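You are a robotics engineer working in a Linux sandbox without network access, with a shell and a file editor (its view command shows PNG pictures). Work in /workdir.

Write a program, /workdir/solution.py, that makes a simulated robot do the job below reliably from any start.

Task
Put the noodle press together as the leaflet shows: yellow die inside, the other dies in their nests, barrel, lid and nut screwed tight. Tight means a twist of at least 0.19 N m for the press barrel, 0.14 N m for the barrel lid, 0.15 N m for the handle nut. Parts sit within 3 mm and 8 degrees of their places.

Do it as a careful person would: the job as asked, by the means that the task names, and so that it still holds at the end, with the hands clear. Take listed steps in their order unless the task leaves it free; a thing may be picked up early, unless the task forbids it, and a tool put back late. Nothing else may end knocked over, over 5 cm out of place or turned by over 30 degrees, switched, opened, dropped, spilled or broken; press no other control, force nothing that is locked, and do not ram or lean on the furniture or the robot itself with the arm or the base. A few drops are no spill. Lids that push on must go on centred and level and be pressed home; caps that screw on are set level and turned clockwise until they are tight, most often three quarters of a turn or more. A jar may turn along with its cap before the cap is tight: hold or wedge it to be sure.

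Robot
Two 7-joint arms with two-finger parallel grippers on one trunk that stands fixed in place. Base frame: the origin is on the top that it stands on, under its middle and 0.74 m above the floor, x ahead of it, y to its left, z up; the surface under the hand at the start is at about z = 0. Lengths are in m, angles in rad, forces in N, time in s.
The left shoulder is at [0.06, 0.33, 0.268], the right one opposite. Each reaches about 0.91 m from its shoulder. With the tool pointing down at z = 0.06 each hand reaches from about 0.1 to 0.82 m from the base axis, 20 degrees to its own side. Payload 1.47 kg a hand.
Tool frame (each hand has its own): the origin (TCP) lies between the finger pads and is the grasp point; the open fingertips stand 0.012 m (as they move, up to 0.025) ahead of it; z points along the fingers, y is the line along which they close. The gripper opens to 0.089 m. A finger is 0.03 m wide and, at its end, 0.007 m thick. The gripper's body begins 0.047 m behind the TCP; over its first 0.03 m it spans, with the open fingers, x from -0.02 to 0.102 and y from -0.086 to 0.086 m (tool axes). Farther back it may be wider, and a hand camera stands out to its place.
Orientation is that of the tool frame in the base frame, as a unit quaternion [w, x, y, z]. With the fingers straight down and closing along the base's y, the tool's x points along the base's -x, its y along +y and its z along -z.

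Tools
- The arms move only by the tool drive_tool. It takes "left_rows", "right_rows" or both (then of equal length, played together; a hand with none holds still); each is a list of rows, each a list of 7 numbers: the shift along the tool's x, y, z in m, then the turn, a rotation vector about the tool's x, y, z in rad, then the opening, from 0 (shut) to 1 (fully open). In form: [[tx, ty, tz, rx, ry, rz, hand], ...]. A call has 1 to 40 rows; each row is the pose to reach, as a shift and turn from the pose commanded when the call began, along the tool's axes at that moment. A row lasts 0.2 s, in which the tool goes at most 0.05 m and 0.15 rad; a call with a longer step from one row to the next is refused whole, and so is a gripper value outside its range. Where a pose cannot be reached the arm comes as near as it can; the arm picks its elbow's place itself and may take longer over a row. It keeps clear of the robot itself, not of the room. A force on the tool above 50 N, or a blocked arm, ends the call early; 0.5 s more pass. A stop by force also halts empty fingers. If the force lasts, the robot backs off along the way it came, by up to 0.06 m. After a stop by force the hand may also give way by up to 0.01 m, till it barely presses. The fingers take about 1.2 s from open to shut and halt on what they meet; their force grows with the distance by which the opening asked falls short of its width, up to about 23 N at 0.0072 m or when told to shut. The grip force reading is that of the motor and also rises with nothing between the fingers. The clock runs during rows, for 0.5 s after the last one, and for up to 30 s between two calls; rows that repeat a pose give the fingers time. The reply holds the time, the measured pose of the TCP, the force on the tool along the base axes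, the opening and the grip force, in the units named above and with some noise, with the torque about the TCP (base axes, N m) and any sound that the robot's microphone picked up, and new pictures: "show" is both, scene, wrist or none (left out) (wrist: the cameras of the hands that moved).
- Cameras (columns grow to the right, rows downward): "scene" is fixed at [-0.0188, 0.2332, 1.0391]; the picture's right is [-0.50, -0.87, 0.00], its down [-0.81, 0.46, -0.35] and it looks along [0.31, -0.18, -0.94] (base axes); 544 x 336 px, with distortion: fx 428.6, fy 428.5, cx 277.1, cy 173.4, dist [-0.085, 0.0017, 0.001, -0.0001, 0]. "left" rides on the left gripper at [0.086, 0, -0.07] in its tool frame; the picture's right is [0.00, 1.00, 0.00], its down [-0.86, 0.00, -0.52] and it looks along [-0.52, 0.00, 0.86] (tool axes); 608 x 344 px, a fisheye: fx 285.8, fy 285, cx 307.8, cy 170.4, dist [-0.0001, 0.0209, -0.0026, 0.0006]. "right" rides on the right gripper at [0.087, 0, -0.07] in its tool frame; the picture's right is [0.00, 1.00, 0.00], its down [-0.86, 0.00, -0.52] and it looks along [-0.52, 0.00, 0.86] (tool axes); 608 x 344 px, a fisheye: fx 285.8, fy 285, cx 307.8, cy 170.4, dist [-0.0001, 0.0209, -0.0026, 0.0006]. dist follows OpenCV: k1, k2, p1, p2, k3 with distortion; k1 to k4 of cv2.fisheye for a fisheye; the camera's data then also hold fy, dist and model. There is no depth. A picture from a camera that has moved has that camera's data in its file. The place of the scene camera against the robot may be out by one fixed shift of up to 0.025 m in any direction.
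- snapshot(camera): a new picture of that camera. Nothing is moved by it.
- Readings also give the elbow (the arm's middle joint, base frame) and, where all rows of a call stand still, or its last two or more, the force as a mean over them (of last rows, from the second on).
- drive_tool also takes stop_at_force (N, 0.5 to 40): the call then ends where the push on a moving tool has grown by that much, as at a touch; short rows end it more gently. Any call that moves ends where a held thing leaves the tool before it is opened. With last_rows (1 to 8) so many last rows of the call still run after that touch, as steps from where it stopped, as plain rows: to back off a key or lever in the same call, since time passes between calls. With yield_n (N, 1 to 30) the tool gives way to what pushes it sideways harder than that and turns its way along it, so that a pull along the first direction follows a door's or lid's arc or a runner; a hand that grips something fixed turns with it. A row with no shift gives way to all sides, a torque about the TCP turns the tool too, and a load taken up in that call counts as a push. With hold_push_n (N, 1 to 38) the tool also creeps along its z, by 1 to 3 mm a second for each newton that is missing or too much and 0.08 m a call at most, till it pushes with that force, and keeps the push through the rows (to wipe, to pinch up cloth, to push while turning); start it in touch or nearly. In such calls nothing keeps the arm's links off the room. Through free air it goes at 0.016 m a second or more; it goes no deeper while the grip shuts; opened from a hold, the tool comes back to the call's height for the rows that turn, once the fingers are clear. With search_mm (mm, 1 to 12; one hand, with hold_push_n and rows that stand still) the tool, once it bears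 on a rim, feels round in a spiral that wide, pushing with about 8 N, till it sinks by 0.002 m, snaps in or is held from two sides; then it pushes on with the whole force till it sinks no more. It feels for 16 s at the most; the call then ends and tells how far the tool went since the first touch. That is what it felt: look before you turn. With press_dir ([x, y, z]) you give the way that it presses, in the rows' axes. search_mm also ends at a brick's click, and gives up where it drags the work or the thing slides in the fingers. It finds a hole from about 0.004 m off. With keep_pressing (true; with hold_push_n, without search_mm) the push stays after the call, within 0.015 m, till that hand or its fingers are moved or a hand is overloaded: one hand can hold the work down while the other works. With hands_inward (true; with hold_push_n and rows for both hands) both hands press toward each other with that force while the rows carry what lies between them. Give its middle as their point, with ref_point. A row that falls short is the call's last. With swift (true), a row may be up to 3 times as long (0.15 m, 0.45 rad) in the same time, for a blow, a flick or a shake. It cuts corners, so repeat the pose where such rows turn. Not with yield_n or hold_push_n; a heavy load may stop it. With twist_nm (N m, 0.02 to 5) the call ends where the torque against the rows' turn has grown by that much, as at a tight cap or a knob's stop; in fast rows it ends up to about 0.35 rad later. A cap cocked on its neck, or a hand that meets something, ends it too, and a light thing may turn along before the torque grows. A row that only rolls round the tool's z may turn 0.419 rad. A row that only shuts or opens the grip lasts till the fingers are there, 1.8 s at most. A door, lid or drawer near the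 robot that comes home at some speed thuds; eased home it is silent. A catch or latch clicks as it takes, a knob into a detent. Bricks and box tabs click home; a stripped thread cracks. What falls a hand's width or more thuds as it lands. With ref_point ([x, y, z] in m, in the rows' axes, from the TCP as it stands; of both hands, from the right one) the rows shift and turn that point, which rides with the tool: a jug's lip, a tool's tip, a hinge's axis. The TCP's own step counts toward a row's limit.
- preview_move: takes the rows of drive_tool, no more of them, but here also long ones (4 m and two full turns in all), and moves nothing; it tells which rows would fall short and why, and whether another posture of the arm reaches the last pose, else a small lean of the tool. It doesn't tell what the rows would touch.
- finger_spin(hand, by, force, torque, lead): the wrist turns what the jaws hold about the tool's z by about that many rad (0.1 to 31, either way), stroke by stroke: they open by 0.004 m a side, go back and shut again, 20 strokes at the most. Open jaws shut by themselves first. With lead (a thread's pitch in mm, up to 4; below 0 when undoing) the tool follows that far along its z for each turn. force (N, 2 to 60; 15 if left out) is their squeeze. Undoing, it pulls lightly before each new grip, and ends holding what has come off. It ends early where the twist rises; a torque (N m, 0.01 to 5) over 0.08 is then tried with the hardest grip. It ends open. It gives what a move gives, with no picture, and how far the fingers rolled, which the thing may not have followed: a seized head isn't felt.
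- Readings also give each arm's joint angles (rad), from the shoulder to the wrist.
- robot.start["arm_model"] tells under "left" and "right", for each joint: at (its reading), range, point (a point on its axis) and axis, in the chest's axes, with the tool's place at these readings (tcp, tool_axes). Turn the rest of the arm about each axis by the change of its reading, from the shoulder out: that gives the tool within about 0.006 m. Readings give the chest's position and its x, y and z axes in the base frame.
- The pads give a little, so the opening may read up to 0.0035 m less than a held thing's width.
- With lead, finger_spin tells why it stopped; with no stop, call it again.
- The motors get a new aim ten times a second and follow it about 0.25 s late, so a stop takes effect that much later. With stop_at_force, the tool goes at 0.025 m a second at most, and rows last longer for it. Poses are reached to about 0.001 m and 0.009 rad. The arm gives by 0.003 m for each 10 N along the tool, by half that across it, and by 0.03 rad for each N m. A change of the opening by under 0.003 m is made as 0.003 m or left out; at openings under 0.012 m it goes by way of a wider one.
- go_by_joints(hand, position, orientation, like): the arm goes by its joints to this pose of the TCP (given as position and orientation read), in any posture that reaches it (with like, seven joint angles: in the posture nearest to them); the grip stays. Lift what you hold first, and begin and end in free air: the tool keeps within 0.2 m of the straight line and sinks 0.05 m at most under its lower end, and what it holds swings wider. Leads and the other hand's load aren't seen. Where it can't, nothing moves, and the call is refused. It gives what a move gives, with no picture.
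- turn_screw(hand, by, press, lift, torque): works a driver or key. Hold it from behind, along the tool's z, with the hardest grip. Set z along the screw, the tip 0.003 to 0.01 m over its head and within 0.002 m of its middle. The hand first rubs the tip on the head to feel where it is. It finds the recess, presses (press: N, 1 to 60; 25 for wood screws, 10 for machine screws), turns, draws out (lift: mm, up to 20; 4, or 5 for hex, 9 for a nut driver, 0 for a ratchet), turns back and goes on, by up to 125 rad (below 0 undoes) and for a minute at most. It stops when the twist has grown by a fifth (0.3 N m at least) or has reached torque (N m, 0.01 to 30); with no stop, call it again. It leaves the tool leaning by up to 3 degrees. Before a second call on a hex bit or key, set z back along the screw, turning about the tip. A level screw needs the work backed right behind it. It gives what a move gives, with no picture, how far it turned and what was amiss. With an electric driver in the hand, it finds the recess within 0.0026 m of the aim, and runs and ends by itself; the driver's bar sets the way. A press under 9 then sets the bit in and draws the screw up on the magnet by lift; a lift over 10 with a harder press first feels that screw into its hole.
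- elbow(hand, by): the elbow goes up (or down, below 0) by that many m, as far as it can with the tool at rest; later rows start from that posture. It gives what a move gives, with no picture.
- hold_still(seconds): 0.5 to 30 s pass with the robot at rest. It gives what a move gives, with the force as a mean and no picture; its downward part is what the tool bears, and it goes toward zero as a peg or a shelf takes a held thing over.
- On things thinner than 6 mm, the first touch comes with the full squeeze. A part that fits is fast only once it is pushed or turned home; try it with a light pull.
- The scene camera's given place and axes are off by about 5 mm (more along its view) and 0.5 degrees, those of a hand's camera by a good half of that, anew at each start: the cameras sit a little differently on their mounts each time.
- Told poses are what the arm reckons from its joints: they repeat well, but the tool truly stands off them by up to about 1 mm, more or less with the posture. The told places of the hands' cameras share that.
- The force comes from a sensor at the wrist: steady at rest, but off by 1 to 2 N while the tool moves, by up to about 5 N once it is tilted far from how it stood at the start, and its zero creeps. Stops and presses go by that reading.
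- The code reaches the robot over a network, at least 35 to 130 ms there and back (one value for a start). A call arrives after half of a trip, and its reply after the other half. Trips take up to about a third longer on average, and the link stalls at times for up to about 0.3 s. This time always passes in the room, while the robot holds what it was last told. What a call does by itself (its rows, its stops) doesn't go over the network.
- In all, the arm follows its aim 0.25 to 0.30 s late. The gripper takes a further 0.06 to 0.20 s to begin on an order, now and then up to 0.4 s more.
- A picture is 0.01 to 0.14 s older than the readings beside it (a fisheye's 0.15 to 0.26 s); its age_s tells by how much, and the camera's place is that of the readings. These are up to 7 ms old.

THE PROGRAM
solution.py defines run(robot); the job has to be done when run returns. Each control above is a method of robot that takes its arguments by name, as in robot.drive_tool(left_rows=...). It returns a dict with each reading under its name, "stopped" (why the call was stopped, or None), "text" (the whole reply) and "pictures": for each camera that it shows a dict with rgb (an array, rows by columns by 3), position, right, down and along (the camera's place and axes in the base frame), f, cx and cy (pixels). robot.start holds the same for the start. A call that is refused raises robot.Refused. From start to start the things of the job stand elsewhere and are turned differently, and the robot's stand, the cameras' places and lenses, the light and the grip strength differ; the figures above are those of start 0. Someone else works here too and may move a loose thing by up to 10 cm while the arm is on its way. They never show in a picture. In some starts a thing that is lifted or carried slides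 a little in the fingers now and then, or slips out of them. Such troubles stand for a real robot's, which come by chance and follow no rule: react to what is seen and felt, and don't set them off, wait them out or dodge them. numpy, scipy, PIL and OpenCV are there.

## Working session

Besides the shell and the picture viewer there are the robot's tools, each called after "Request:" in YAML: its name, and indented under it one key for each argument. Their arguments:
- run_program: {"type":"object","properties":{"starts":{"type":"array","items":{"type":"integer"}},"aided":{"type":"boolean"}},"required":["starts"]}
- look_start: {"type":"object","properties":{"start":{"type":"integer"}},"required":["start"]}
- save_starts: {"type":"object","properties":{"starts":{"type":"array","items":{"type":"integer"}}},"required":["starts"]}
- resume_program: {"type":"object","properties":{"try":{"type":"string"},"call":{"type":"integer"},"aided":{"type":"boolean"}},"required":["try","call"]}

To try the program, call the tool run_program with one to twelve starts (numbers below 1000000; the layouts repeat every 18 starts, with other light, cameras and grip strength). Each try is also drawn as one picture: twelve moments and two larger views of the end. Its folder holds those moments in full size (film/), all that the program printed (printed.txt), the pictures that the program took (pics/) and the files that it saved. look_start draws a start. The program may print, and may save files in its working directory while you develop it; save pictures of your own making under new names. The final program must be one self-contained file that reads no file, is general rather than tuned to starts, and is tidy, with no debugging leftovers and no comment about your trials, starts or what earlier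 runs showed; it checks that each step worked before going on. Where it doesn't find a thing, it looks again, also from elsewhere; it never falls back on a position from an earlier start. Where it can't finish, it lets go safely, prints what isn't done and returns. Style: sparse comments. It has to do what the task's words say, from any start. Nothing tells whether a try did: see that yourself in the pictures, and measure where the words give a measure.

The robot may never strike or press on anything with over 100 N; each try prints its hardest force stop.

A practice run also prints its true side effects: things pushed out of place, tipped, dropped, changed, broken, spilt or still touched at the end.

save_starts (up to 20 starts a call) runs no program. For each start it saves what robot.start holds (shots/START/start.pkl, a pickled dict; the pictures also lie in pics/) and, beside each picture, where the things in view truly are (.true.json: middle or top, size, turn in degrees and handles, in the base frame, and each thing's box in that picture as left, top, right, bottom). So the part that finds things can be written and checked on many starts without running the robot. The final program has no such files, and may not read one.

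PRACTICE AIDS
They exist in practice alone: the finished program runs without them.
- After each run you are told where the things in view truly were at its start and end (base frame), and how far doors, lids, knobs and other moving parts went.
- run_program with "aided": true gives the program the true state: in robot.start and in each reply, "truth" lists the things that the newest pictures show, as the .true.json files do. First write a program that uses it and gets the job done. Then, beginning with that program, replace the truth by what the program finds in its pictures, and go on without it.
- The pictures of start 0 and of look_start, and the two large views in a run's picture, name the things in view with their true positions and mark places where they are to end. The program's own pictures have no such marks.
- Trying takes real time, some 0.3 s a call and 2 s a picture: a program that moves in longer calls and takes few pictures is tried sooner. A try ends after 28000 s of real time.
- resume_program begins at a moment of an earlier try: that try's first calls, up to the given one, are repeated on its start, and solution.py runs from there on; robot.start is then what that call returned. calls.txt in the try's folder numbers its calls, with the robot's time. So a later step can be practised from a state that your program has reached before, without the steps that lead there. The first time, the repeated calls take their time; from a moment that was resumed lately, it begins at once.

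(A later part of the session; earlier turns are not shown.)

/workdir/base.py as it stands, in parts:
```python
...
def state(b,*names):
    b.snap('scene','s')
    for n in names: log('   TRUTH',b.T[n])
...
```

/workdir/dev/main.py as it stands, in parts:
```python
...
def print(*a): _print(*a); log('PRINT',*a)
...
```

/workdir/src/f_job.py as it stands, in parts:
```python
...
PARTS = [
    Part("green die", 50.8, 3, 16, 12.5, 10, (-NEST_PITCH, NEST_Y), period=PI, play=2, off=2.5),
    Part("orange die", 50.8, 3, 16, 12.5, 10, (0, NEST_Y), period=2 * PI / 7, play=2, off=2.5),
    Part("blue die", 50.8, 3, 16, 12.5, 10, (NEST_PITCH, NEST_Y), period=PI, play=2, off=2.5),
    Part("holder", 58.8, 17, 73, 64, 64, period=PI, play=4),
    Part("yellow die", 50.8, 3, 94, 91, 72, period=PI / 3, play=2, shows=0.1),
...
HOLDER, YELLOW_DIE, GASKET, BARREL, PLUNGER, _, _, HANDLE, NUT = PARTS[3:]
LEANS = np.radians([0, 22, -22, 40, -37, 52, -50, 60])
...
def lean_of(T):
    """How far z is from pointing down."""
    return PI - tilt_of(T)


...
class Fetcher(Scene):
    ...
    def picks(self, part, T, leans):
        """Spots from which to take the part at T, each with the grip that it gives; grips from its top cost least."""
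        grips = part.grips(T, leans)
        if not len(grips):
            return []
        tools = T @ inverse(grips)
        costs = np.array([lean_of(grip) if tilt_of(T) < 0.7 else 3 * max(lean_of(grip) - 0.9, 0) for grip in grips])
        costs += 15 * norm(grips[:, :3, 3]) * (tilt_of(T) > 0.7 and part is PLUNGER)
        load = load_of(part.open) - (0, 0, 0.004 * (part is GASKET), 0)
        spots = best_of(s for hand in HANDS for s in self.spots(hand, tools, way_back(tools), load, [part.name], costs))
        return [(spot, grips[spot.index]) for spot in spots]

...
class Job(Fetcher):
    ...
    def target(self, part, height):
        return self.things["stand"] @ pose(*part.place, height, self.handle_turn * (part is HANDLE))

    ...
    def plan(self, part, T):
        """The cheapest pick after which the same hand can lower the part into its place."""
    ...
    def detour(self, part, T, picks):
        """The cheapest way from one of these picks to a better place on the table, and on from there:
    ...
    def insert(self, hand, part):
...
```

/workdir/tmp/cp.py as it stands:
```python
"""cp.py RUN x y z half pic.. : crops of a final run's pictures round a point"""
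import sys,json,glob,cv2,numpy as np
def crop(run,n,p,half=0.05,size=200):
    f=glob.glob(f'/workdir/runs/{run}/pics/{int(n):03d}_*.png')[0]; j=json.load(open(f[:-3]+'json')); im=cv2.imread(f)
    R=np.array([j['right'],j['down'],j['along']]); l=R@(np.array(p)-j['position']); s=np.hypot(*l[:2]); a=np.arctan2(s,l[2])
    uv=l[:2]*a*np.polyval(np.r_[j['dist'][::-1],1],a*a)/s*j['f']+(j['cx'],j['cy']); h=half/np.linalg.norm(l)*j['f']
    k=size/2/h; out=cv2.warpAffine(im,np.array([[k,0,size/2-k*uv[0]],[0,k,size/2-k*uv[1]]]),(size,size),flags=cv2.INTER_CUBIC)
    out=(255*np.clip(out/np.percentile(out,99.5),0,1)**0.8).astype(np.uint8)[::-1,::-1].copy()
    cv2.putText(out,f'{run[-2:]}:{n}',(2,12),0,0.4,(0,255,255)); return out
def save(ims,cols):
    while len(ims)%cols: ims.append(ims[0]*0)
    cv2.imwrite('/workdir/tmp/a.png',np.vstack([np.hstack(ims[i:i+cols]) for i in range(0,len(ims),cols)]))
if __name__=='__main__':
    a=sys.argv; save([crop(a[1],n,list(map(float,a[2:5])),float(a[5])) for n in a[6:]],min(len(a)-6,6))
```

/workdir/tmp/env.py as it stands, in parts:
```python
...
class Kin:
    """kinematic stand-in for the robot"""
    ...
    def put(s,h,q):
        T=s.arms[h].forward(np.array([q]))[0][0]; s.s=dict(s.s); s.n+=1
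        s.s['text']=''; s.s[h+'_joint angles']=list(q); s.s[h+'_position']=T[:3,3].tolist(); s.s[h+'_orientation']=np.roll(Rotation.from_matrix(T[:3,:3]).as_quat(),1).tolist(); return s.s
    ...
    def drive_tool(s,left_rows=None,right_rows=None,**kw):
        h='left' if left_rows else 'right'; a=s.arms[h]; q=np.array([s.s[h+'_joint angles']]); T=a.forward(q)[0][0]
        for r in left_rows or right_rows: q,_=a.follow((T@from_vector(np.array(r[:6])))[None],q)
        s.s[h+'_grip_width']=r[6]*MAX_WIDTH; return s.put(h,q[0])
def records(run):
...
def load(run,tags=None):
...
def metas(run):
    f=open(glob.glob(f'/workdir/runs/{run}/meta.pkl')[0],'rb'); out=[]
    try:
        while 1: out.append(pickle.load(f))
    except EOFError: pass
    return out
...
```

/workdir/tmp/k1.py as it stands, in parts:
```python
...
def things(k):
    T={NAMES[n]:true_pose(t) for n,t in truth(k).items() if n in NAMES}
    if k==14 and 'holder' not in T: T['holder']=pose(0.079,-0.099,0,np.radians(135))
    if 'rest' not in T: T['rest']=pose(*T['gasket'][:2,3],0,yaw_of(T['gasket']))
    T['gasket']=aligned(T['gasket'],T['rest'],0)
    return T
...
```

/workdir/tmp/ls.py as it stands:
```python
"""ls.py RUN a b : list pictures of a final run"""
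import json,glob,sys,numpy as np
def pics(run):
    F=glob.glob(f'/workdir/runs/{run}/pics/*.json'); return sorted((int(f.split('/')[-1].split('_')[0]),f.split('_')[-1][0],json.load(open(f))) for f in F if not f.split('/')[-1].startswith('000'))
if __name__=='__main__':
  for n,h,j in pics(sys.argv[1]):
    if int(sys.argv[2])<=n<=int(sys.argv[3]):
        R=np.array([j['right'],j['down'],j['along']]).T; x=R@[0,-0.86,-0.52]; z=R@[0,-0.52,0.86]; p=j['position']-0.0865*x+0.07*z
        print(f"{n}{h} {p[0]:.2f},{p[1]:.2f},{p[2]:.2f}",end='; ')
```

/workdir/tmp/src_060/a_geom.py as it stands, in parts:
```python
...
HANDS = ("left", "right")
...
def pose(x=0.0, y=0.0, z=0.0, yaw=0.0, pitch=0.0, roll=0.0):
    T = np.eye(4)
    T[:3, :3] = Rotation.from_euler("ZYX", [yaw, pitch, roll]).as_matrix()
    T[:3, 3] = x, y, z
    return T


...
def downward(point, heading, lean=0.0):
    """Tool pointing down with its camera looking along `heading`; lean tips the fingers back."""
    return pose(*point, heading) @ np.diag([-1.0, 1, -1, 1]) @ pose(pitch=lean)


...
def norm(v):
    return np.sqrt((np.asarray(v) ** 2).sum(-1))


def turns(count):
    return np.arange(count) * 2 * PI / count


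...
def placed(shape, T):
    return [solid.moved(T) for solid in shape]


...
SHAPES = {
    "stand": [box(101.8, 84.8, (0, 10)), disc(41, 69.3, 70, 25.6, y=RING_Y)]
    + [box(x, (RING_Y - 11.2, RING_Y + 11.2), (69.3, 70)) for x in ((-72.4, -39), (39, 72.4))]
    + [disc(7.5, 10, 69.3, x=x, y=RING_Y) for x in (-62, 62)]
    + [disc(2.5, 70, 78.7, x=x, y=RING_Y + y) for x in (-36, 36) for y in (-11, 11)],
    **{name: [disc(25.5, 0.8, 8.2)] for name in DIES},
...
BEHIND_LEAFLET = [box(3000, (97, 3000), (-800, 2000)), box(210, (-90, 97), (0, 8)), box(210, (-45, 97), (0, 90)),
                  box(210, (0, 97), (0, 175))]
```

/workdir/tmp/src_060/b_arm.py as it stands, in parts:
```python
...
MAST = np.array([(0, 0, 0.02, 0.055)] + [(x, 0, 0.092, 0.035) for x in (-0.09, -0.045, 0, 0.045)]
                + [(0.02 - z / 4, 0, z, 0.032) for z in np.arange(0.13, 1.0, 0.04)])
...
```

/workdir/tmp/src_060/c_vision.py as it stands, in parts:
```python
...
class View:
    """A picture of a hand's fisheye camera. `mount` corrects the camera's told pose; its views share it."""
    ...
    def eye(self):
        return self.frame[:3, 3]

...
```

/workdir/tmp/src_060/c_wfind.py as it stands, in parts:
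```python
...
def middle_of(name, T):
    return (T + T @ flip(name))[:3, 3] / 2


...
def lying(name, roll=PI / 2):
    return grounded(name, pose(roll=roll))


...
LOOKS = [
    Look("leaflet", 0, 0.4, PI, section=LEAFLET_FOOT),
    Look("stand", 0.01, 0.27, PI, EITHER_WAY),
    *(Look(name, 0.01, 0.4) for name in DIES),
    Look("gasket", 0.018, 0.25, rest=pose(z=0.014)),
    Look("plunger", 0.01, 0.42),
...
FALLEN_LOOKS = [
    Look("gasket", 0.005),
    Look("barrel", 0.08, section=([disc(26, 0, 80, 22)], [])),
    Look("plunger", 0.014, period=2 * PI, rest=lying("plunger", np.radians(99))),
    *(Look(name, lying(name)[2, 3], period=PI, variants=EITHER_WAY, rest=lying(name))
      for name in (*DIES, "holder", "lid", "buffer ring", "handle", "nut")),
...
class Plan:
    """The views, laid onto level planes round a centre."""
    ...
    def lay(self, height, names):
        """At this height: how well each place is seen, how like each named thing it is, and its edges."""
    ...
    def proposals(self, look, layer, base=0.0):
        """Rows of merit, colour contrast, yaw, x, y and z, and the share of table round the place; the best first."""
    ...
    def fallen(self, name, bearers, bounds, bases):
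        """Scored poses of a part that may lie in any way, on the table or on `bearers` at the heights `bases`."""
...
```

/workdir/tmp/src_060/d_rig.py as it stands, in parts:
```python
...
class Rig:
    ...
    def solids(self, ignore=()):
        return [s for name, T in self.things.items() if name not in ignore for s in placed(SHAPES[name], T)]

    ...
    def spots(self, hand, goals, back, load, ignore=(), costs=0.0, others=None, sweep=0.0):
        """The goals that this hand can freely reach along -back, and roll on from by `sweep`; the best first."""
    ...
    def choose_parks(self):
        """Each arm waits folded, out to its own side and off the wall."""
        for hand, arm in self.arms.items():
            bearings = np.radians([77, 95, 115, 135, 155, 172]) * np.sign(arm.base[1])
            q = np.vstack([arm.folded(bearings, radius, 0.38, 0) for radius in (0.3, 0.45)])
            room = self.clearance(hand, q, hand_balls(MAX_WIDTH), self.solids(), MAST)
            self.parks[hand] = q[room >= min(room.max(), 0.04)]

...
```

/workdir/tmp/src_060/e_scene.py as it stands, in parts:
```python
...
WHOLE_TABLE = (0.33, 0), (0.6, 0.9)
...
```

Request:
run_program:
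  starts: [1018,1019,1020,1021,1022,1023]

```text
start 1018: the program ran to its end; ended at 1582 s after 556 calls; force stops 0; side effects: none; picture: runs/063_start1018/film.png
truly, at the start (base frame, m): press stand middle [0.394, 0.181, 0.04], turned -59.0 degrees; thin noodle die middle [0.499, 0.411, 0.005], turned -86.0 degrees; flat noodle die middle [0.194, 0.224, 0.005], turned -35.0 degrees; thick noodle die middle [0.395, 0.404, 0.005], turned -75.0 degrees; wide noodle die middle [0.285, 0.369, 0.005], turned -57.0 degrees; die holder middle [0.119, 0.465, 0.015], turned 128.0 degrees; barrel gasket middle [0.255, 0.574, 0.017], turned -124.0 degrees; press plunger middle [0.319, -0.165, 0.066], turned 80.0 degrees; buffer ring middle [0.199, 0.155, 0.006], turned 7.0 degrees; press handle middle [0.278, -0.323, 0.008], turned -158.0 degrees; press barrel middle [0.205, 0.06, 0.028], turned 100.0 degrees; barrel lid middle [0.327, -0.05, 0.009], turned -69.0 degrees; handle nut middle [0.245, -0.24, 0.009], turned -49.0 degrees; leaflet middle [0.643, 0.109, 0.133], turned -91.0 degrees; wooden rest middle [0.255, 0.574, 0.007], turned -124.0 degrees
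truly, at the end (base frame, m): press stand middle [0.394, 0.181, 0.04], turned -59.0 degrees; flat noodle die middle [0.319, 0.211, 0.015], turned 120.0 degrees; thick noodle die middle [0.352, 0.155, 0.015], turned -5.0 degrees; wide noodle die middle [0.384, 0.1, 0.015], turned 120.0 degrees; die holder middle [0.425, 0.2, 0.079], turned 121.0 degrees; buffer ring middle [0.425, 0.2, 0.177], turned 133.0 degrees; press handle middle [0.424, 0.2, 0.195], turned 121.0 degrees; press barrel middle [0.425, 0.2, 0.126], turned -56.0 degrees; barrel lid middle [0.425, 0.2, 0.162], turned -164.0 degrees; handle nut middle [0.424, 0.2, 0.211], turned 75.0 degrees; wooden rest middle [0.255, 0.574, 0.007], turned -124.0 degrees
the blue die is not where it was
the press is put together

start 1019: the program ran to its end; ended at 3395 s after 1403 calls; force stops 0; side effects: none; picture: runs/063_start1019/film.png
truly, at the start (base frame, m): press stand middle [0.401, -0.102, 0.04], turned 4.0 degrees; thin noodle die middle [0.205, -0.043, 0.005], turned 44.0 degrees; flat noodle die middle [0.495, 0.198, 0.005], turned -103.0 degrees; thick noodle die middle [0.526, 0.045, 0.005], turned -101.0 degrees; wide noodle die middle [0.425, 0.105, 0.005], turned -32.0 degrees; die holder middle [0.131, 0.199, 0.015], turned -79.0 degrees; barrel gasket middle [0.259, 0.155, 0.017], turned -106.0 degrees; press plunger middle [0.267, -0.588, 0.066], turned -155.0 degrees; buffer ring middle [0.465, -0.364, 0.006], turned 104.0 degrees; press handle middle [0.269, -0.263, 0.008], turned 16.0 degrees; press barrel middle [0.358, -0.418, 0.028], turned -165.0 degrees; barrel lid middle [0.474, -0.621, 0.009], turned 105.0 degrees; handle nut middle [0.291, -0.494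, 0.009], turned -80.0 degrees; wooden rest middle [0.259, 0.155, 0.007], turned -106.0 degrees; leaflet middle [0.648, -0.219, 0.133], turned -94.0 degrees
truly, at the end (base frame, m): press stand middle [0.401, -0.102, 0.04], turned 4.0 degrees; thin noodle die middle [0.205, -0.043, 0.005], turned 44.0 degrees; flat noodle die middle [0.34, -0.156, 0.015], turned 2.0 degrees; thick noodle die middle [0.404, -0.151, 0.015], turned -99.0 degrees; wide noodle die middle [0.469, -0.147, 0.015], turned 5.0 degrees; die holder middle [0.136, 0.192, 0.015], turned -80.0 degrees; barrel gasket middle [0.259, 0.155, 0.017], turned -106.0 degrees; press plunger middle [0.267, -0.588, 0.066], turned -155.0 degrees; buffer ring middle [0.465, -0.364, 0.006], turned 104.0 degrees; press handle middle [0.269, -0.263, 0.008], turned 16.0 degrees; press barrel middle [0.358, -0.418, 0.028], turned -165.0 degrees; barrel lid middle [0.474, -0.621, 0.009], turned 105.0 degrees; handle nut middle [0.291, -0.494, 0.009], turned -80.0 degrees
the orange die slipped out
the blue die slipped out
the holder slipped out
a viewpoint was left out: the right arm left its way (None)
no hand gets at the holder
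the holder is not where it was
UFuncTypeError(<ufunc 'add'>, 'same_kind', dtype('float64'), dtype('int64'), 2)
no hand gets at the holder
no hand gets at the holder
the holder is not to be seen
no hand gets at the holder
no hand gets at the holder
no hand gets at the holder
no hand gets at the holder
no hand gets at the holder
giving up on the holder
not done: holder, yellow die, gasket, barrel, plunger, lid, buffer ring, handle, nut

start 1020: the program ran to its end; ended at 1522 s after 520 calls; force stops 0; side effects: none; picture: runs/063_start1020/film.png
truly, at the start (base frame, m): press stand middle [0.393, -0.198, 0.04], turned 94.0 degrees; thin noodle die middle [0.326, 0.048, 0.005], turned -143.0 degrees; flat noodle die middle [0.446, -0.032, 0.005], turned 132.0 degrees; thick noodle die middle [0.237, -0.042, 0.005], turned 41.0 degrees; wide noodle die middle [0.596, 0.047, 0.005], turned 77.0 degrees; die holder middle [0.149, 0.123, 0.015], turned 167.0 degrees; barrel gasket middle [0.348, 0.153, 0.017], turned -126.0 degrees; press plunger middle [0.327, -0.659, 0.066], turned 63.0 degrees; buffer ring middle [0.51, -0.598, 0.006], turned 28.0 degrees; press handle middle [0.322, -0.446, 0.008], turned -92.0 degrees; press barrel middle [0.454, -0.431, 0.028], turned 34.0 degrees; barrel lid middle [0.221, -0.456, 0.009], turned 121.0 degrees; handle nut middle [0.174, -0.532, 0.009], turned 106.0 degrees; wooden rest middle [0.348, 0.153, 0.007], turned -126.0 degrees; leaflet middle [0.658, -0.247, 0.133], turned -92.0 degrees
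truly, at the end (base frame, m): press stand middle [0.393, -0.198, 0.04], turned 94.0 degrees; flat noodle die middle [0.446, -0.258, 0.015], turned 93.0 degrees; thick noodle die middle [0.442, -0.194, 0.015], turned -11.0 degrees; wide noodle die middle [0.437, -0.13, 0.015], turned -85.0 degrees; die holder middle [0.356, -0.201, 0.079], turned -84.0 degrees; buffer ring middle [0.356, -0.201, 0.177], turned 174.0 degrees; press handle middle [0.356, -0.201, 0.195], turned 94.0 degrees; press barrel middle [0.356, -0.201, 0.126], turned 7.0 degrees; barrel lid middle [0.356, -0.201, 0.162], turned -81.0 degrees; handle nut middle [0.356, -0.201, 0.211], turned -23.0 degrees
the press is put together

start 1021: the program ran to its end; ended at 1511 s after 535 calls; force stops 0; side effects: none; picture: runs/063_start1021/film.png
truly, at the start (base frame, m): press stand middle [0.41, 0.03, 0.04], turned -71.0 degrees; thin noodle die middle [0.243, 0.147, 0.005], turned 163.0 degrees; flat noodle die middle [0.322, 0.266, 0.005], turned 147.0 degrees; thick noodle die middle [0.236, 0.349, 0.005], turned 43.0 degrees; wide noodle die middle [0.426, 0.21, 0.005], turned 107.0 degrees; die holder middle [0.257, 0.552, 0.015], turned 130.0 degrees; barrel gasket middle [0.448, 0.438, 0.017], turned -113.0 degrees; press plunger middle [0.559, -0.301, 0.066], turned 123.0 degrees; buffer ring middle [0.245, -0.046, 0.006], turned 55.0 degrees; press handle middle [0.437, -0.397, 0.008], turned -97.0 degrees; press barrel middle [0.464, -0.149, 0.028], turned 14.0 degrees; barrel lid middle [0.221, -0.142, 0.009], turned -41.0 degrees; handle nut middle [0.244, -0.234, 0.009], turned -81.0 degrees; leaflet middle [0.658, 0.039, 0.133], turned -91.0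 degrees; wooden rest middle [0.448, 0.438, 0.007], turned -113.0 degrees
truly, at the end (base frame, m): press stand middle [0.41, 0.03, 0.04], turned -71.0 degrees; flat noodle die middle [0.343, 0.073, 0.015], turned 109.0 degrees; thick noodle die middle [0.364, 0.013, 0.015], turned -123.0 degrees; wide noodle die middle [0.385, -0.047, 0.015], turned 111.0 degrees; die holder middle [0.445, 0.042, 0.079], turned 108.0 degrees; buffer ring middle [0.445, 0.042, 0.177], turned 141.0 degrees; press handle middle [0.445, 0.042, 0.195], turned 109.0 degrees; press barrel middle [0.445, 0.042, 0.126], turned -168.0 degrees; barrel lid middle [0.445, 0.042, 0.162], turned -91.0 degrees; handle nut middle [0.445, 0.042, 0.211], turned -115.0 degrees
the right arm left its way (None)
the press is put together

start 1022: the program ran to its end; ended at 3779 s after 1675 calls; force stops 0; side effects: none; picture: runs/063_start1022/film.png
truly, at the start (base frame, m): press stand middle [0.266, -0.186, 0.04], turned 74.0 degrees; thin noodle die middle [0.281, 0.091, 0.005], turned -179.0 degrees; flat noodle die middle [-0.037, -0.171, 0.005], turned 129.0 degrees; thick noodle die middle [0.149, 0.015, 0.005], turned -143.0 degrees; wide noodle die middle [0.034, 0.183, 0.005], turned 170.0 degrees; die holder middle [0.079, -0.099, 0.015], turned 135.0 degrees; barrel gasket middle [0.116, 0.11, 0.017], turned -48.0 degrees; press plunger middle [0.48, -0.21, 0.066], turned -125.0 degrees; buffer ring middle [0.387, -0.432, 0.006], turned -56.0 degrees; press handle middle [0.581, -0.169, 0.008], turned -87.0 degrees; press barrel middle [0.414, -0.059, 0.028], turned 43.0 degrees; barrel lid middle [0.599, -0.525, 0.009], turned 69.0 degrees; handle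 nut middle [0.316, -0.4, 0.009], turned 98.0 degrees; leaflet middle [0.578, 0.078, 0.133], turned -44.0 degrees
truly, at the end (base frame, m): press stand middle [0.266, -0.186, 0.04], turned 74.0 degrees; thin noodle die middle [0.281, 0.091, 0.005], turned -179.0 degrees; flat noodle die middle [0.156, 0.266, 0.026], turned -114.0 degrees; thick noodle die middle [0.149, 0.015, 0.005], turned -143.0 degrees; wide noodle die middle [0.034, 0.183, 0.005], turned 170.0 degrees; die holder middle [0.079, -0.099, 0.015], turned 135.0 degrees; barrel gasket middle [0.116, 0.11, 0.017], turned -48.0 degrees; press plunger middle [0.48, -0.21, 0.066], turned -125.0 degrees; buffer ring middle [0.387, -0.432, 0.006], turned -56.0 degrees; press handle middle [0.581, -0.169, 0.008], turned -87.0 degrees; press barrel middle [0.414, -0.059, 0.028], turned 43.0 degrees; barrel lid middle [0.599, -0.525, 0.009], turned 69.0 degrees; handle nut middle [0.316, -0.4, 0.009], turned 98.0 degrees
the green die slipped out
the green die is not to be seen
the green die is not to be seen
a viewpoint was left out: no free way for the right arm
the green die is not to be seen
the green die is not to be seen
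a viewpoint was left out: no free way for the left arm
the green die is not to be seen
the green die is not to be seen
the green die is not to be seen
the green die is not to be seen
a viewpoint was left out: no free way for the left arm
the green die is not to be seen
a viewpoint was left out: no free way for the left arm
the green die is not to be seen
a viewpoint was left out: no free way for the left arm
the green die is not to be seen
giving up on the green die
not done: green die, orange die, blue die, holder, yellow die, gasket, barrel, plunger, lid, buffer ring, handle, nut

start 1023: the program ran to its end; ended at 2007 s after 727 calls; force stops 0; side effects: none; picture: runs/063_start1023/film.png
truly, at the start (base frame, m): press stand middle [0.354, -0.004, 0.04], turned -177.0 degrees; thin noodle die middle [0.169, 0.137, 0.005], turned 14.0 degrees; flat noodle die middle [0.403, 0.264, 0.005], turned 96.0 degrees; thick noodle die middle [0.208, 0.258, 0.005], turned -150.0 degrees; wide noodle die middle [0.362, 0.171, 0.005], turned 150.0 degrees; die holder middle [0.258, 0.357, 0.015], turned -161.0 degrees; barrel gasket middle [0.407, 0.374, 0.017], turned -96.0 degrees; press plunger middle [0.184, -0.161, 0.066], turned 146.0 degrees; buffer ring middle [0.363, -0.224, 0.006], turned 8.0 degrees; press handle middle [0.305, -0.319, 0.008], turned 120.0 degrees; press barrel middle [0.479, -0.357, 0.028], turned 49.0 degrees; barrel lid middle [0.159, 0.008, 0.009], turned 40.0 degrees; handle nut middle [0.266, -0.151, 0.009], turned -137.0 degrees; leaflet middle [0.623, -0.081, 0.133], turned -91.0 degrees; wooden rest middle [0.407, 0.374, 0.007], turned -96.0 degrees
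truly, at the end (base frame, m): press stand middle [0.354, -0.004, 0.04], turned -177.0 degrees; flat noodle die middle [0.416, 0.048, 0.015], turned 2.0 degrees; thick noodle die middle [0.352, 0.045, 0.015], turned -33.0 degrees; wide noodle die middle [0.288, 0.043, 0.015], turned -178.0 degrees; die holder middle [0.356, -0.042, 0.079], turned -178.0 degrees; buffer ring middle [0.356, -0.042, 0.177], turned -12.0 degrees; press handle middle [0.356, -0.041, 0.195], turned 3.0 degrees; press barrel middle [0.356, -0.042, 0.126], turned 100.0 degrees; barrel lid middle [0.356, -0.042, 0.162], turned -136.0 degrees; handle nut middle [0.356, -0.041, 0.211], turned 135.0 degrees
the barrel slipped out
the plunger slipped out
the press is put together
```

```bash
cd /workdir; python - <<'E'
import sys; sys.path.insert(0,'tmp')
from cp import *
from ls import pics
ims=[]
for run,p in (('063_start1019',(0.136,0.192,0.015)),('063_start1022',(0.156,0.266,0.026))):
    c=[]
    for n,h,j in pics(run):
        R=np.array([j['right'],j['down'],j['along']]); l=R@(np.array(p)-j['position']); ax,ay=np.arctan2(l[0],l[2]),np.arctan2(l[1],l[2])
        if n>(200 if '19' in run else 90) and abs(ax)<0.9 and -0.55<ay<0.5: c.append((n,h,round(float(np.linalg.norm(l)),2)))
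    print(run,len(c),c[:22])
    k=sorted(c[:40],key=lambda x:x[2])[:12] if '22' in run else c[:3]+c[-3:]
    ims+=[crop(run,n,p,0.09) for n,_,_ in k]
save(ims,6)
E
python tmp/ls.py 063_start1019 170 420; echo; python tmp/ls.py 063_start1022 60 300
```

```text
063_start1019 66 [(237, 'l', 0.52), (240, 'l', 0.53), (249, 'r', 0.49), (270, 'r', 0.44), (296, 'r', 0.25), (298, 'r', 0.14), (312, 'l', 0.33), (314, 'l', 0.34), (316, 'l', 0.34), (318, 'l', 0.34), (324, 'l', 0.47), (335, 'r', 0.47), (344, 'l', 0.56), (354, 'r', 0.55), (367, 'l', 0.51), (375, 'r', 0.5), (385, 'l', 0.56), (387, 'l', 0.45), (396, 'r', 0.46), (413, 'r', 0.54), (416, 'r', 0.79), (426, 'l', 0.47)]
063_start1022 82 [(113, 'l', 0.52), (115, 'l', 0.53), (118, 'l', 0.47), (144, 'l', 0.44), (147, 'l', 0.45), (184, 'l', 0.42), (191, 'l', 0.46), (263, 'l', 0.49), (279, 'r', 0.54), (282, 'r', 0.47), (296, 'l', 0.44), (307, 'l', 0.41), (326, 'r', 0.45), (336, 'l', 0.42), (340, 'l', 0.46), (451, 'l', 0.54), (453, 'l', 0.5), (464, 'r', 0.52), (478, 'l', 0.41), (487, 'l', 0.44), (515, 'l', 0.42), (521, 'l', 0.46)]
180r 0.39,-0.13,0.15; 184r 0.39,-0.13,0.15; 186r 0.39,-0.13,0.15; 197l 0.39,-0.13,0.19; 200l 0.38,-0.13,0.07; 206l 0.40,-0.15,0.08; 212l 0.40,-0.15,0.18; 223r 0.43,0.11,0.18; 226r 0.43,0.11,0.06; 237l 0.46,0.03,0.27; 240l 0.46,0.03,0.27; 247r 0.46,0.02,0.27; 249r 0.46,0.02,0.27; 258l 0.45,0.04,0.15; 260l 0.45,0.04,0.15; 270r 0.45,0.04,0.15; 272r 0.45,0.04,0.15; 275r 0.45,0.04,0.18; 277r 0.45,0.04,0.06; 284r 0.47,-0.15,0.08; 290r 0.47,-0.15,0.18; 296r 0.16,0.18,0.19; 298r 0.14,0.20,0.08; 312l 0.15,0.19,0.27; 314l 0.15,0.19,0.27; 316l 0.15,0.19,0.27; 318l 0.15,0.19,0.27; 322l 0.35,-0.04,0.24; 324l 0.35,-0.04,0.24; 327l 0.35,-0.05,0.24; 335r 0.35,-0.05,0.24; 344l 0.41,-0.07,0.25; 352r 0.41,-0.07,0.25; 354r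 0.41,-0.07,0.25; 356r 0.41,-0.07,0.25; 365l 0.37,-0.06,0.22; 367l 0.37,-0.06,0.22; 375r 0.38,-0.06,0.22; 377r 0.38,-0.06,0.22; 385l 0.36,-0.06,0.33; 387l 0.33,0.23,0.33; 396r 0.33,0.22,0.33; 398r 0.41,-0.06,0.33; 401r 0.39,-0.34,0.33; 404r 0.32,-0.62,0.33; 407r 0.27,-0.61,0.33; 410r 0.29,-0.33,0.33; 413r 0.36,0.00,0.33; 416r 0.39,-0.40,0.33; 
61r 0.27,-0.19,0.25; 64r 0.27,-0.19,0.18; 66r 0.27,-0.19,0.25; 82l 0.27,-0.19,0.18; 85l 0.27,-0.19,0.25; 87l 0.27,-0.19,0.18; 89l 0.27,-0.19,0.25; 101l -0.04,-0.17,0.17; 104l -0.04,-0.17,0.06; 113l 0.09,-0.07,0.29; 115l 0.09,-0.07,0.29; 118l 0.09,-0.07,0.29; 131r 0.09,-0.07,0.29; 144l 0.04,0.13,0.33; 147l 0.04,0.13,0.33; 150l 0.19,-0.03,0.33; 162r 0.24,-0.07,0.33; 165r 0.47,-0.23,0.33; 167r 0.67,-0.43,0.33; 171r 0.43,-0.27,0.33; 174r 0.27,-0.04,0.33; 177r 0.51,-0.28,0.33; 184l 0.09,0.42,0.33; 191l 0.37,0.15,0.33; 195l -0.15,0.17,0.33; 209r 0.58,-0.20,0.33; 212r 0.40,-0.38,0.33; 217r 0.05,-0.17,0.33; 221r -0.25,-0.16,0.33; 232r -0.05,-0.36,0.33; 235r 0.15,-0.55,0.33; 239r 0.35,-0.75,0.33; 254l 0.30,-0.26,0.13; 257l 0.30,-0.26,0.13; 259l 0.30,-0.26,0.13; 263l 0.09,-0.07,0.29; 279r 0.09,-0.07,0.29; 282r 0.09,-0.07,0.29; 284r 0.09,-0.07,0.29; 296l 0.04,0.13,0.33; 300l 0.43,-0.27,0.33; 
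```

View /workdir/tmp/a.png

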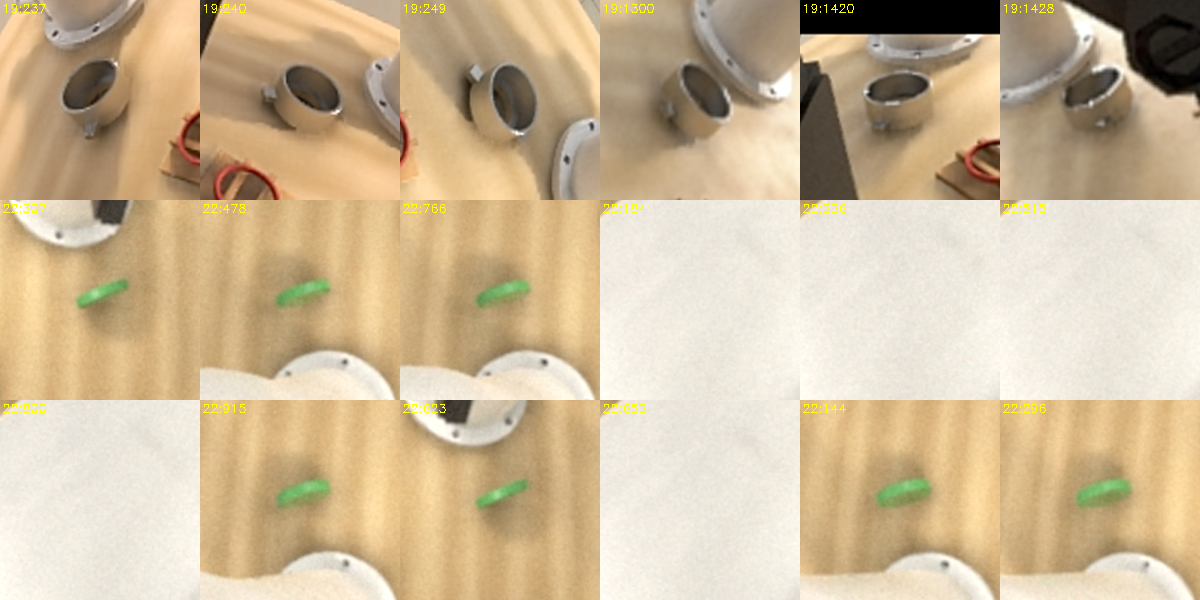

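```bash
cd /workdir && sed -n '/^class Look/,/^def face_grid/p;/^class Plan/,$p' src/c_wfind.py
```

```text
class Look:
    """How a thing that lies at `rest` shows from above. Its section at `height` repeats after a turn of `period`;
    `variants` are poses that only its whole outline tells apart. `usual` is the score of a plain sighting."""

    def __init__(self, name, height, usual=1.0, period=0.0, variants=(np.eye(4),), rest=np.eye(4), section=None):
        self.name, self.usual, self.height, self.variants, self.rest = name, usual, height, variants, rest
        self.shape = placed(SHAPES[name], rest)
        inside, outside = section or (self.shape, [])
        reach = norm(balls_of(inside + outside)[:, :2]).max() + 0.012 if period else 0.03
        self.yaws = -np.arange(0, period, 0.002 / reach + 0.025) if period else [0.0]
        count = 3 * int(max(reach, 0.03) / CELL) + 16
        steps = np.arange(-count, count + 1) * CELL / 3
        points = np.dstack(np.meshgrid(steps, steps, height - 0.004)).reshape(-1, 3)
        mask, around = (np.float32(hidden(solids, points, np.array([0, 0, 50.0]))).reshape(len(steps), -1)
                        for solids in (inside, outside))
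        if not outside:
            around = cv2.dilate(mask, cv2.getStructuringElement(cv2.MORPH_ELLIPSE, (25, 25))) - mask
        self.masks = np.dstack([mask, around])

    def templates(self, yaw):
        size = len(self.masks)
        turn = cv2.getRotationMatrix2D((size // 2,) * 2, -np.degrees(yaw), 1)
        turned = cv2.warpAffine(self.masks, turn, (size, size))
        inside, around = cv2.resize(turned, (size // 3,) * 2, interpolation=cv2.INTER_AREA).transpose(2, 0, 1)
        edges = edge_field(np.dstack([inside] * 3), 0.5)
        return inside / inside.sum() - around / around.sum(), edges / norm(edges).sum()

    def fit(self, T, views, blockers):
        return best_fit(self.shape, [T @ variant for variant in self.variants], views, ON_TABLE, blockers)


LEAFLET_FOOT = ([box(210, (-95, -65), (0, 1))],
                [box(210, (-110, -95), (0, 1))] + [box(x, (-100, -65), (0, 1)) for x in ((-300, -215), (215, 300))])
EITHER_WAY = pose(), pose(yaw=PI)
LOOKS = [
    Look("leaflet", 0, 0.4, PI, section=LEAFLET_FOOT),
    Look("stand", 0.01, 0.27, PI, EITHER_WAY),
    *(Look(name, 0.01, 0.4) for name in DIES),
    Look("gasket", 0.018, 0.25, rest=pose(z=0.014)),
    Look("plunger", 0.01, 0.42),
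    Look("buffer ring", 0.01, 0.42),
    Look("nut", 0.018, 0.55),
    Look("lid", 0.018, 0.45),
    Look("holder", 0.03, 0.28, variants=[pose(yaw=a) for a in turns(16)[:8]]),
    Look("barrel", 0.03, 0.3, PI, EITHER_WAY, lying("barrel")),
    Look("handle", 0.018, 0.3, PI),
]
FALLEN_LOOKS = [
    Look("gasket", 0.005),
    Look("barrel", 0.08, section=([disc(26, 0, 80, 22)], [])),
    Look("plunger", 0.014, period=2 * PI, rest=lying("plunger", np.radians(99))),
    *(Look(name, lying(name)[2, 3], period=PI, variants=EITHER_WAY, rest=lying(name))
      for name in (*DIES, "holder", "lid", "buffer ring", "handle", "nut")),
]


def sharpness(view, points):
    """How much of the picture a level patch at each point takes."""
    ray = view.eye - points
    return view.sees(points) * np.maximum(ray[..., 2], 0) / norm(ray) ** 3


def best_views(views, point, count=4):
    around = point + 0.02 * np.array([(1, 0, 0), (0, 1, 0), (-1, 0, 0), (0, -1, 0), (0, 0, 0)])
    merits = np.array([sharpness(view, around).mean() for view in views])
    return [views[k] for k in np.argsort(-merits)[:count] if merits[k] > 0.2 * merits.max()]


def printed(T, views):
    """Near 1 where the views agree on print in the plane of a leaflet at T."""
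    face = carry(T @ BOARD, np.dstack(np.meshgrid(np.arange(-0.2, 0.2, 0.004), np.arange(0.01, 0.29, 0.004), 0.0)))
    marks = []
    for view in views:
        grey = sample(view.image, view.project(face)).mean(2)
        mark = cv2.GaussianBlur(grey, (0, 0), 1.5) - cv2.GaussianBlur(grey, (0, 0), 5)
        marks.append(mark * cv2.erode(np.uint8(view.sees(face)), np.ones((9, 9))))
    return np.clip(np.mean(np.sum(marks, 0) ** 2 - np.sum(np.square(marks), 0)) / 0.03, 0, 1)


def face_grid(T, half):
class Plan:
    """The views, laid onto level planes round a centre."""

    def __init__(self, views, centre, half):
        self.views, self.height, self.layer = views, None, None
        self.grid = np.dstack(np.meshgrid(*(np.arange(c - h, c + h, CELL) for c, h in zip(centre, half)), 0.0))

    def lay(self, height, names):
        """At this height: how well each place is seen, how like each named thing it is, and its edges."""
        points, total, edges, likenesses = self.grid + (0, 0, height), 0.1, 0, dict.fromkeys(names, 0)
        for view in self.views:
            merit = cv2.erode(np.float32(sharpness(view, points)), np.ones((3, 3)))
            image = sample(view.image, view.project(points))
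            total += merit
            edges += merit[..., None] * edge_field(image, view.floor * np.sqrt(merit + 1) * CELL * view.focal[0])
            for name in likenesses:
                likenesses[name] += merit * likeness(image, name)
        return 1 - 0.1 / total, {name: like / total for name, like in likenesses.items()}, edges / total[..., None]

    def proposals(self, look, layer, base=0.0):
        """Rows of merit, colour contrast, yaw, x, y and z, and the share of table round the place; the best first."""
        seen, likenesses, edges = layer
        best = np.full((3,) + seen.shape, -1.0, np.float32)
        for yaw in look.yaws:
            patch, rim = look.templates(yaw)
            pairs = (likenesses[look.name], patch), (edges[..., 0], rim[..., 0]), (edges[..., 1], rim[..., 1])
            colour, *lines = (cv2.filter2D(image, -1, mask, borderType=cv2.BORDER_CONSTANT) for image, mask in pairs)
            merit = colour + sum(lines)
            better = merit > best[0]
            best[0][better], best[1][better], best[2][better] = merit[better], colour[better], yaw
        window = (len(look.masks) // 3 + 12,) * 2
        table = cv2.blur(likenesses["table"], window) / (cv2.blur(seen, window) + 1e-6)
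        peaks = (best[0] == cv2.dilate(best[0], np.ones((13, 13)))) & (best[1] > 0.04)
        found = np.c_[best[:, peaks].T, self.grid[peaks] + (0, 0, base), table[peaks]]
        return found[np.argsort(-found[:, 0])]

    def find(self, names, taken):
        """The poses of those of the named things that plainly lie on the table as laid out; no two share a place."""
        places, best = [], {}
        looks = sorted((look for look in LOOKS if look.name in names), key=lambda look: look.height)
        for height, group in itertools.groupby(looks, lambda look: look.height):
            group = list(group)
            layer = self.lay(height, ["table"] + [look.name for look in group])
            for look in group:
                found = self.proposals(look, layer)
                free = distance(taken, found[:, 3:6] + (0, 0, 0.005)) > 0.008
                on_table = (found[:, 6] > 0.33) | (look.name == "leaflet")
                for _, colour, yaw, x, y, _, _ in found[free & on_table][:4]:
                    views = best_views(self.views, np.array([x, y, height]))
                    if not views:
                        continue
                    T, support = look.fit(pose(x, y, 0, yaw), views, taken)
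                    if look.name == "leaflet":
                        support *= printed(T, self.views)
                    places.append(T[:3, 3])
                    key = names.index(look.name), np.argmax(norm(places - T[:3, 3]) < 0.035)
                    sighting = support * np.sqrt(colour) / look.usual, patterned(look.name, T @ look.rest, views)
                    best[key] = max(sighting, best.get(key, sighting), key=lambda s: s[0])
        scores = np.zeros((len(names), len(places)))
        for key, (score, _) in best.items():
            scores[key] = score * (score > 0.55)
        return {names[i]: best[i, j][1] for i, j in zip(*linear_sum_assignment(-scores)) if scores[i, j]}

    def fallen(self, name, bearers, bounds, bases):
        """Scored poses of a part that may lie in any way, on the table or on `bearers` at the heights `bases`."""
        guesses, found, taken = [], [], bearers + bounds
        for look, base in itertools.product([look for look in LOOKS + FALLEN_LOOKS if look.name == name], bases):
            rows = self.proposals(look, self.lay(base + look.height, ["table", name]), base)
            borne = distance(bearers, rows[:, 3:6]) < 0.035 if base else True
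            clear = distance(taken, rows[:, 3:6] + (0, 0, look.height + 0.004)) > 0.002
            guesses += [(merit, pose(x, y, z, yaw), look) for merit, _, yaw, x, y, z, _ in rows[borne & clear][:2]]
        for _, T, look in sorted(guesses, key=lambda guess: -guess[0])[:8]:
            views = best_views(self.views, T[:3, 3] + (0, 0, look.height))
            if views:
                score, T = free_fit(name, look.fit(T, views, taken)[0] @ look.rest, views, taken)
                hull = carry(T, hull_of(SHAPES[name]))
                borne = np.minimum(distance(bearers, hull), hull[:, 2]).min() < 0.012
                if borne and distance(bounds, hull).min() > -0.004:
                    found.append((score, T))
        return sorted(found, key=lambda result: -result[0])
```

```bash
cd /workdir && sed -i 's/else 3 \* max(lean_of(grip) - 0.9, 0) for grip in grips\])/else 3.0 * max(lean_of(grip) - 0.9, 0) for grip in grips])/' src/f_job.py && sed -n '/^class View/,/^def /p' src/c_vision.py | head -60; sed -n '/^def free_fit/,/^def leaning_fit/p' src/c_wfind.py; cat >> tmp/env.py <<'E'

def file_views(run,a,b,width=0.064):
    """views from the saved pictures of an unaided run (no arm masks)"""
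    out=[]
    for f in sorted(glob.glob(f'/workdir/runs/{run}/pics/*.json'),key=lambda f:int(f.split('/')[-1].split('_')[0])):
        n=int(f.split('/')[-1].split('_')[0])
        if a<=n<=b:
            j=json.load(open(f)); j['rgb']=cv2.imread(f[:-4]+'png')[...,::-1].copy()
            R=np.array([j['right'],j['down'],j['along']]).T; x=R@[0,-0.86,-0.52]; z=R@[0,-0.52,0.86]; x/=norm(x); z/=norm(z)
            T=np.eye(4); T[:3,:3]=np.c_[x,np.cross(z,x),z]; T[:3,3]=j['position']-0.0865*x+0.07*z
            v=View(j,np.eye(4),T,width,MAST); v.n=n; v.rgb=j['rgb']; out.append(v)
    return out
E
cat > /tmp/p9.py <<'E'
exec(open('/workdir/tmp/env.py').read())
def case(run,ref,name,a,b,region,truth,nested):
    s=Job(Kin(0)); s.things=dict(metas(ref)[0]['things']); s.walls=placed(BEHIND_LEAFLET,s.things['leaflet'])
    for p in PARTS[:nested]: s.things[p.name]=s.target(p,p.home)
    V=file_views(run,a,b); bearers,bounds=s.solids([name,'leaflet']),placed(SHAPES['leaflet'],s.things['leaflet'])+s.walls
    P=Plan(V,*region); t=time.time()
    for look in [l for l in LOOKS+FALLEN_LOOKS if l.name==name]:
        rows=P.proposals(look,P.lay(look.height,['table',name])); k=np.argmin(norm(rows[:,3:5]-truth))
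        print(' look',round(look.height,3),'rank',k,rows[k].round(2),'top',rows[:3,[0,3,4]].round(2).tolist())
    print(' fallen',[(round(float(sc),2),middle_of(name,T).round(2).tolist()) for sc,T in P.fallen(name,bearers,bounds,{0,0.015,0.07,0.079})],round(time.time()-t),flush=True)
    return s,V
if __name__=='__main__':
    case('063_start1019','056_start137','holder',312,318,((0.15,0.19),(0.3,0.3)),(0.136,0.192),3)
    case('063_start1022','056_start140','green die',113,177,WHOLE_TABLE,(0.156,0.266),0)
E
OMP_NUM_THREADS=1 timeout 120 python /tmp/p9.py
```

```text
class View:
    """A picture of a hand's fisheye camera. `mount` corrects the camera's told pose; its views share it."""

    def __init__(self, picture, mount, tool, width, robot_balls):
        self.mount, self.told = mount, pose(*picture["position"])
        self.told[:3, :3] = np.array([picture["right"], picture["down"], picture["along"]]).T
        self.focal, self.centre = np.array([picture["f"], picture["fy"]]), np.array([picture["cx"], picture["cy"]])
        self.bend = np.r_[picture["dist"][::-1], 1]
        image = cv2.GaussianBlur(np.asarray(picture["rgb"], np.float32), (0, 0), 0.6)
        self.range = self.unhidden(image.shape[:2], tool, width, robot_balls)
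        self.image = balanced(image, self.range == FAR)
        grain = norm(np.diff(self.image, axis=0))[self.range[1:] == FAR]
        self.floor = max(2.2 * np.median(grain), 0.02)

    @property
    def frame(self):
        return self.told @ self.mount

    @property
    def eye(self):
        return self.frame[:3, 3]

    def project(self, points):
        local = (points - self.eye) @ self.frame[:3, :3]
        side = np.hypot(local[..., 0], local[..., 1]) + 1e-12
        angle = np.minimum(np.arctan2(side, local[..., 2]), 1.7)
        return local[..., :2] * (angle * np.polyval(self.bend, angle ** 2) / side)[..., None] * self.focal + self.centre

    def unhidden(self, size, tool, width, robot_balls):
        """How far each pixel sees before the lens's rim or the robot is in the way."""
        free = np.full(size, FAR, np.float32)
        for ball in robot_balls[np.argsort(-norm(robot_balls[:, :3] - self.eye))]:
            ray = ball[:3] - self.eye
            if ray @ self.frame[:3, 2] > 0.3 * norm(ray) > 0.4 * ball[3]:
                rim = ball[:3] + ball[3] * ring(16) @ np.linalg.svd(ray[None])[2][1:]
                cv2.fillPoly(free, [self.project(rim).astype(np.int32)], float(norm(ray)))
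        margin = 0.001 if self.mount[:3, 3].any() else 0.004
        link = box(12, (500 * width - 4, 500 * width + 55), (-62, 1000 * reach_of_tips(width) - 55))
        for solid in placed(finger_shape(width) + [link, link.moved(pose(yaw=PI))], tool):
            corners = Solid(solid.frame, solid.half + margin).corners()
            cv2.fillConvexPoly(free, cv2.convexHull(self.project(corners).astype(np.int32)), 0)
        free[:3] = free[-3:] = free[:, :3] = free[:, -3:] = 0
        return free * cv2.circle(np.zeros(size, np.uint8), self.centre.astype(int), int(1.06 * self.focal[0]), 1, -1)

    def sees(self, points):
        return sample(self.range, np.round(self.project(points))) > norm(points - self.eye)


def hidden(solids, points, eye, skin=3e-4):
def free_fit(name, T, views, blockers):
    """A score for a part that lies near T in any attitude, either way up, and its pose."""
    half, found = pose(z=flip(name)[2, 3] / 2), []
    for over in (pose(), pose(roll=PI))[:1 + (name in ("holder", "barrel", "lid"))]:
        middle = T @ half @ over
        for scale in (1, 0.5):
            middle, support = best_fit(placed(SHAPES[name], inverse(half)), [middle], views, scale * ANY_WAY, blockers)
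        seen = middle @ inverse(half)
        core = carry(seen, balls_of(SHAPES[name])[:, :3])
        apart = np.mean(np.minimum(distance(blockers, core), core[:, 2]) > -0.001)
        found.append((support * np.sqrt(tint(name, seen, views, blockers)) * apart ** 2, seen))
    return max(found, key=lambda result: result[0])


def leaning_fit(name, T, views, blockers):
 look 0.03 rank 0 [1.02 0.33 0.   0.14 0.19 0.   0.57] top [[1.02, 0.14, 0.19], [0.32, 0.43, -0.08], [0.3, -0.01, 0.02]]
 look 0.029 rank 12 [ 0.44  0.23 -0.92  0.15  0.2   0.    0.62] top [[0.77, 0.03, 0.04], [0.58, 0.38, 0.48], [0.57, -0.14, 0.02]]
 fallen [(0.41, [0.13, 0.19, 0.01]), (0.33, [0.36, -0.05, 0.1]), (0.32, [0.43, -0.08, 0.1]), (0.32, [0.38, -0.06, 0.09]), (0.29, [0.02, 0.03, 0.03]), (0.25, [0.38, -0.09, 0.05]), (0.19, [0.43, -0.07, 0.04])] 13
 look 0.01 rank 1 [0.27 0.16 0.   0.16 0.27 0.   0.7 ] top [[0.33, 0.6, -0.05], [0.27, 0.16, 0.27]]
 look 0.026 rank 0 [ 0.52  0.12 -2.02  0.16  0.27  0.    0.68] top [[0.52, 0.16, 0.27]]
 fallen [(0.24, [0.15, 0.27, 0.03]), (0.09, [0.15, 0.3, 0.01]), (0.0, [0.61, -0.04, -0.01])] 20
```

```bash
cd /workdir && cat > /tmp/p10.py <<'E'
exec(open('/workdir/tmp/env.py').read())
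def setup(k,ref,nested):
    s=Job(Kin(k)); s.things=dict(metas(ref)[0]['things']); s.walls=placed(BEHIND_LEAFLET,s.things['leaflet']); s.choose_parks()
    s.spread=Delaunay([T[:2,3] for T in s.things.values()]+[a.base for a in s.arms.values()])
    for p in PARTS[:nested]: s.things[p.name]=s.target(p,p.home)
    for h in HANDS: s.state=s.robot.put(h,s.parks[h][0]); s.state[h+'_grip_width']=0.045
    s.attempt=1
    return s
for k,ref,nested,p,T in ((11,'056_start137',3,HOLDER,pose(0.136,0.192,0,np.radians(-80))),(14,'056_start140',0,PARTS[0],pose(0.156,0.266,0,np.radians(-114))@lying('green die'))):
    s=setup(k,ref,nested); s.things[p.name]=T; pt=middle_of(p.name,T); print(p.name,pt)
    for z in (0.15,0.21,0.27):
        st=[[downward((*pt[:2],z),side+t) for t in (0,-0.4,0.4)] for side in turns(4)]
        print(' z',z,{h:sorted({int(x.index)//3 for x in s.spots(h,np.concatenate(st),np.zeros(3),s.load(h))}) for h in HANDS})
    t=time.time(); P=s.picks(p,T,LEANS); print(' picks',len(P),[(q.hand,round(float(q.cost),1),round(np.degrees(lean_of(q.goal)))) for q,g in P[:4]],'plan',s.plan(p,T)[0],'detour',s.detour(p,T,P)[0],round(time.time()-t))
E
OMP_NUM_THREADS=1 timeout 120 python /tmp/p10.py; sed -n '/^22[0-9]\|^23[0-9]\|^24[0-9]\|^25[0-9]\|^26[0-9]\|^27[0-9]/p' runs/063_start1019/calls.txt | awk '$1>=255 && $1<=285 {printf "%s:%s:%s ",$1,$2,substr($4,1,2)}'
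```

```text
holder [0.136 0.192 0.015]
 z 0.15 {'left': [], 'right': []}
 z 0.21 {'left': [0, 1, 2], 'right': []}
 z 0.27 {'left': [0, 1, 2, 3], 'right': []}
 picks 61 [('right', 0.6, 22), ('right', 0.7, 22), ('right', 0.8, 22), ('right', 0.9, 22)] plan 3.2495321073655763 detour 2.786408255759026 5
green die [0.156 0.266 0.026]
 z 0.15 {'left': [], 'right': []}
 z 0.21 {'left': [], 'right': []}
 z 0.27 {'left': [1, 2], 'right': []}
 picks 8 [('right', 3.8, 22), ('right', 4.6, 37), ('left', 5.0, 37), ('right', 5.2, 52)] plan inf detour 11.117176822610979 34
255:584.3:dr 256:589.7:dr 257:590.5:dr 258:593.0:dr 259:594.9:dr 260:596.2:dr 261:598.5:go 262:599.9:go 263:602.4:go 264:603.8:go 265:606.0:go 266:608.5:go 267:610.8:go 268:612.3:go 269:613.8:go 270:614.7:dr 271:616.4:go 272:617.2:dr 273:619.8:go 274:620.6:dr 275:623.4:go 276:624.2:dr 277:646.2:go 278:649.3:go 279:650.1:dr 
```

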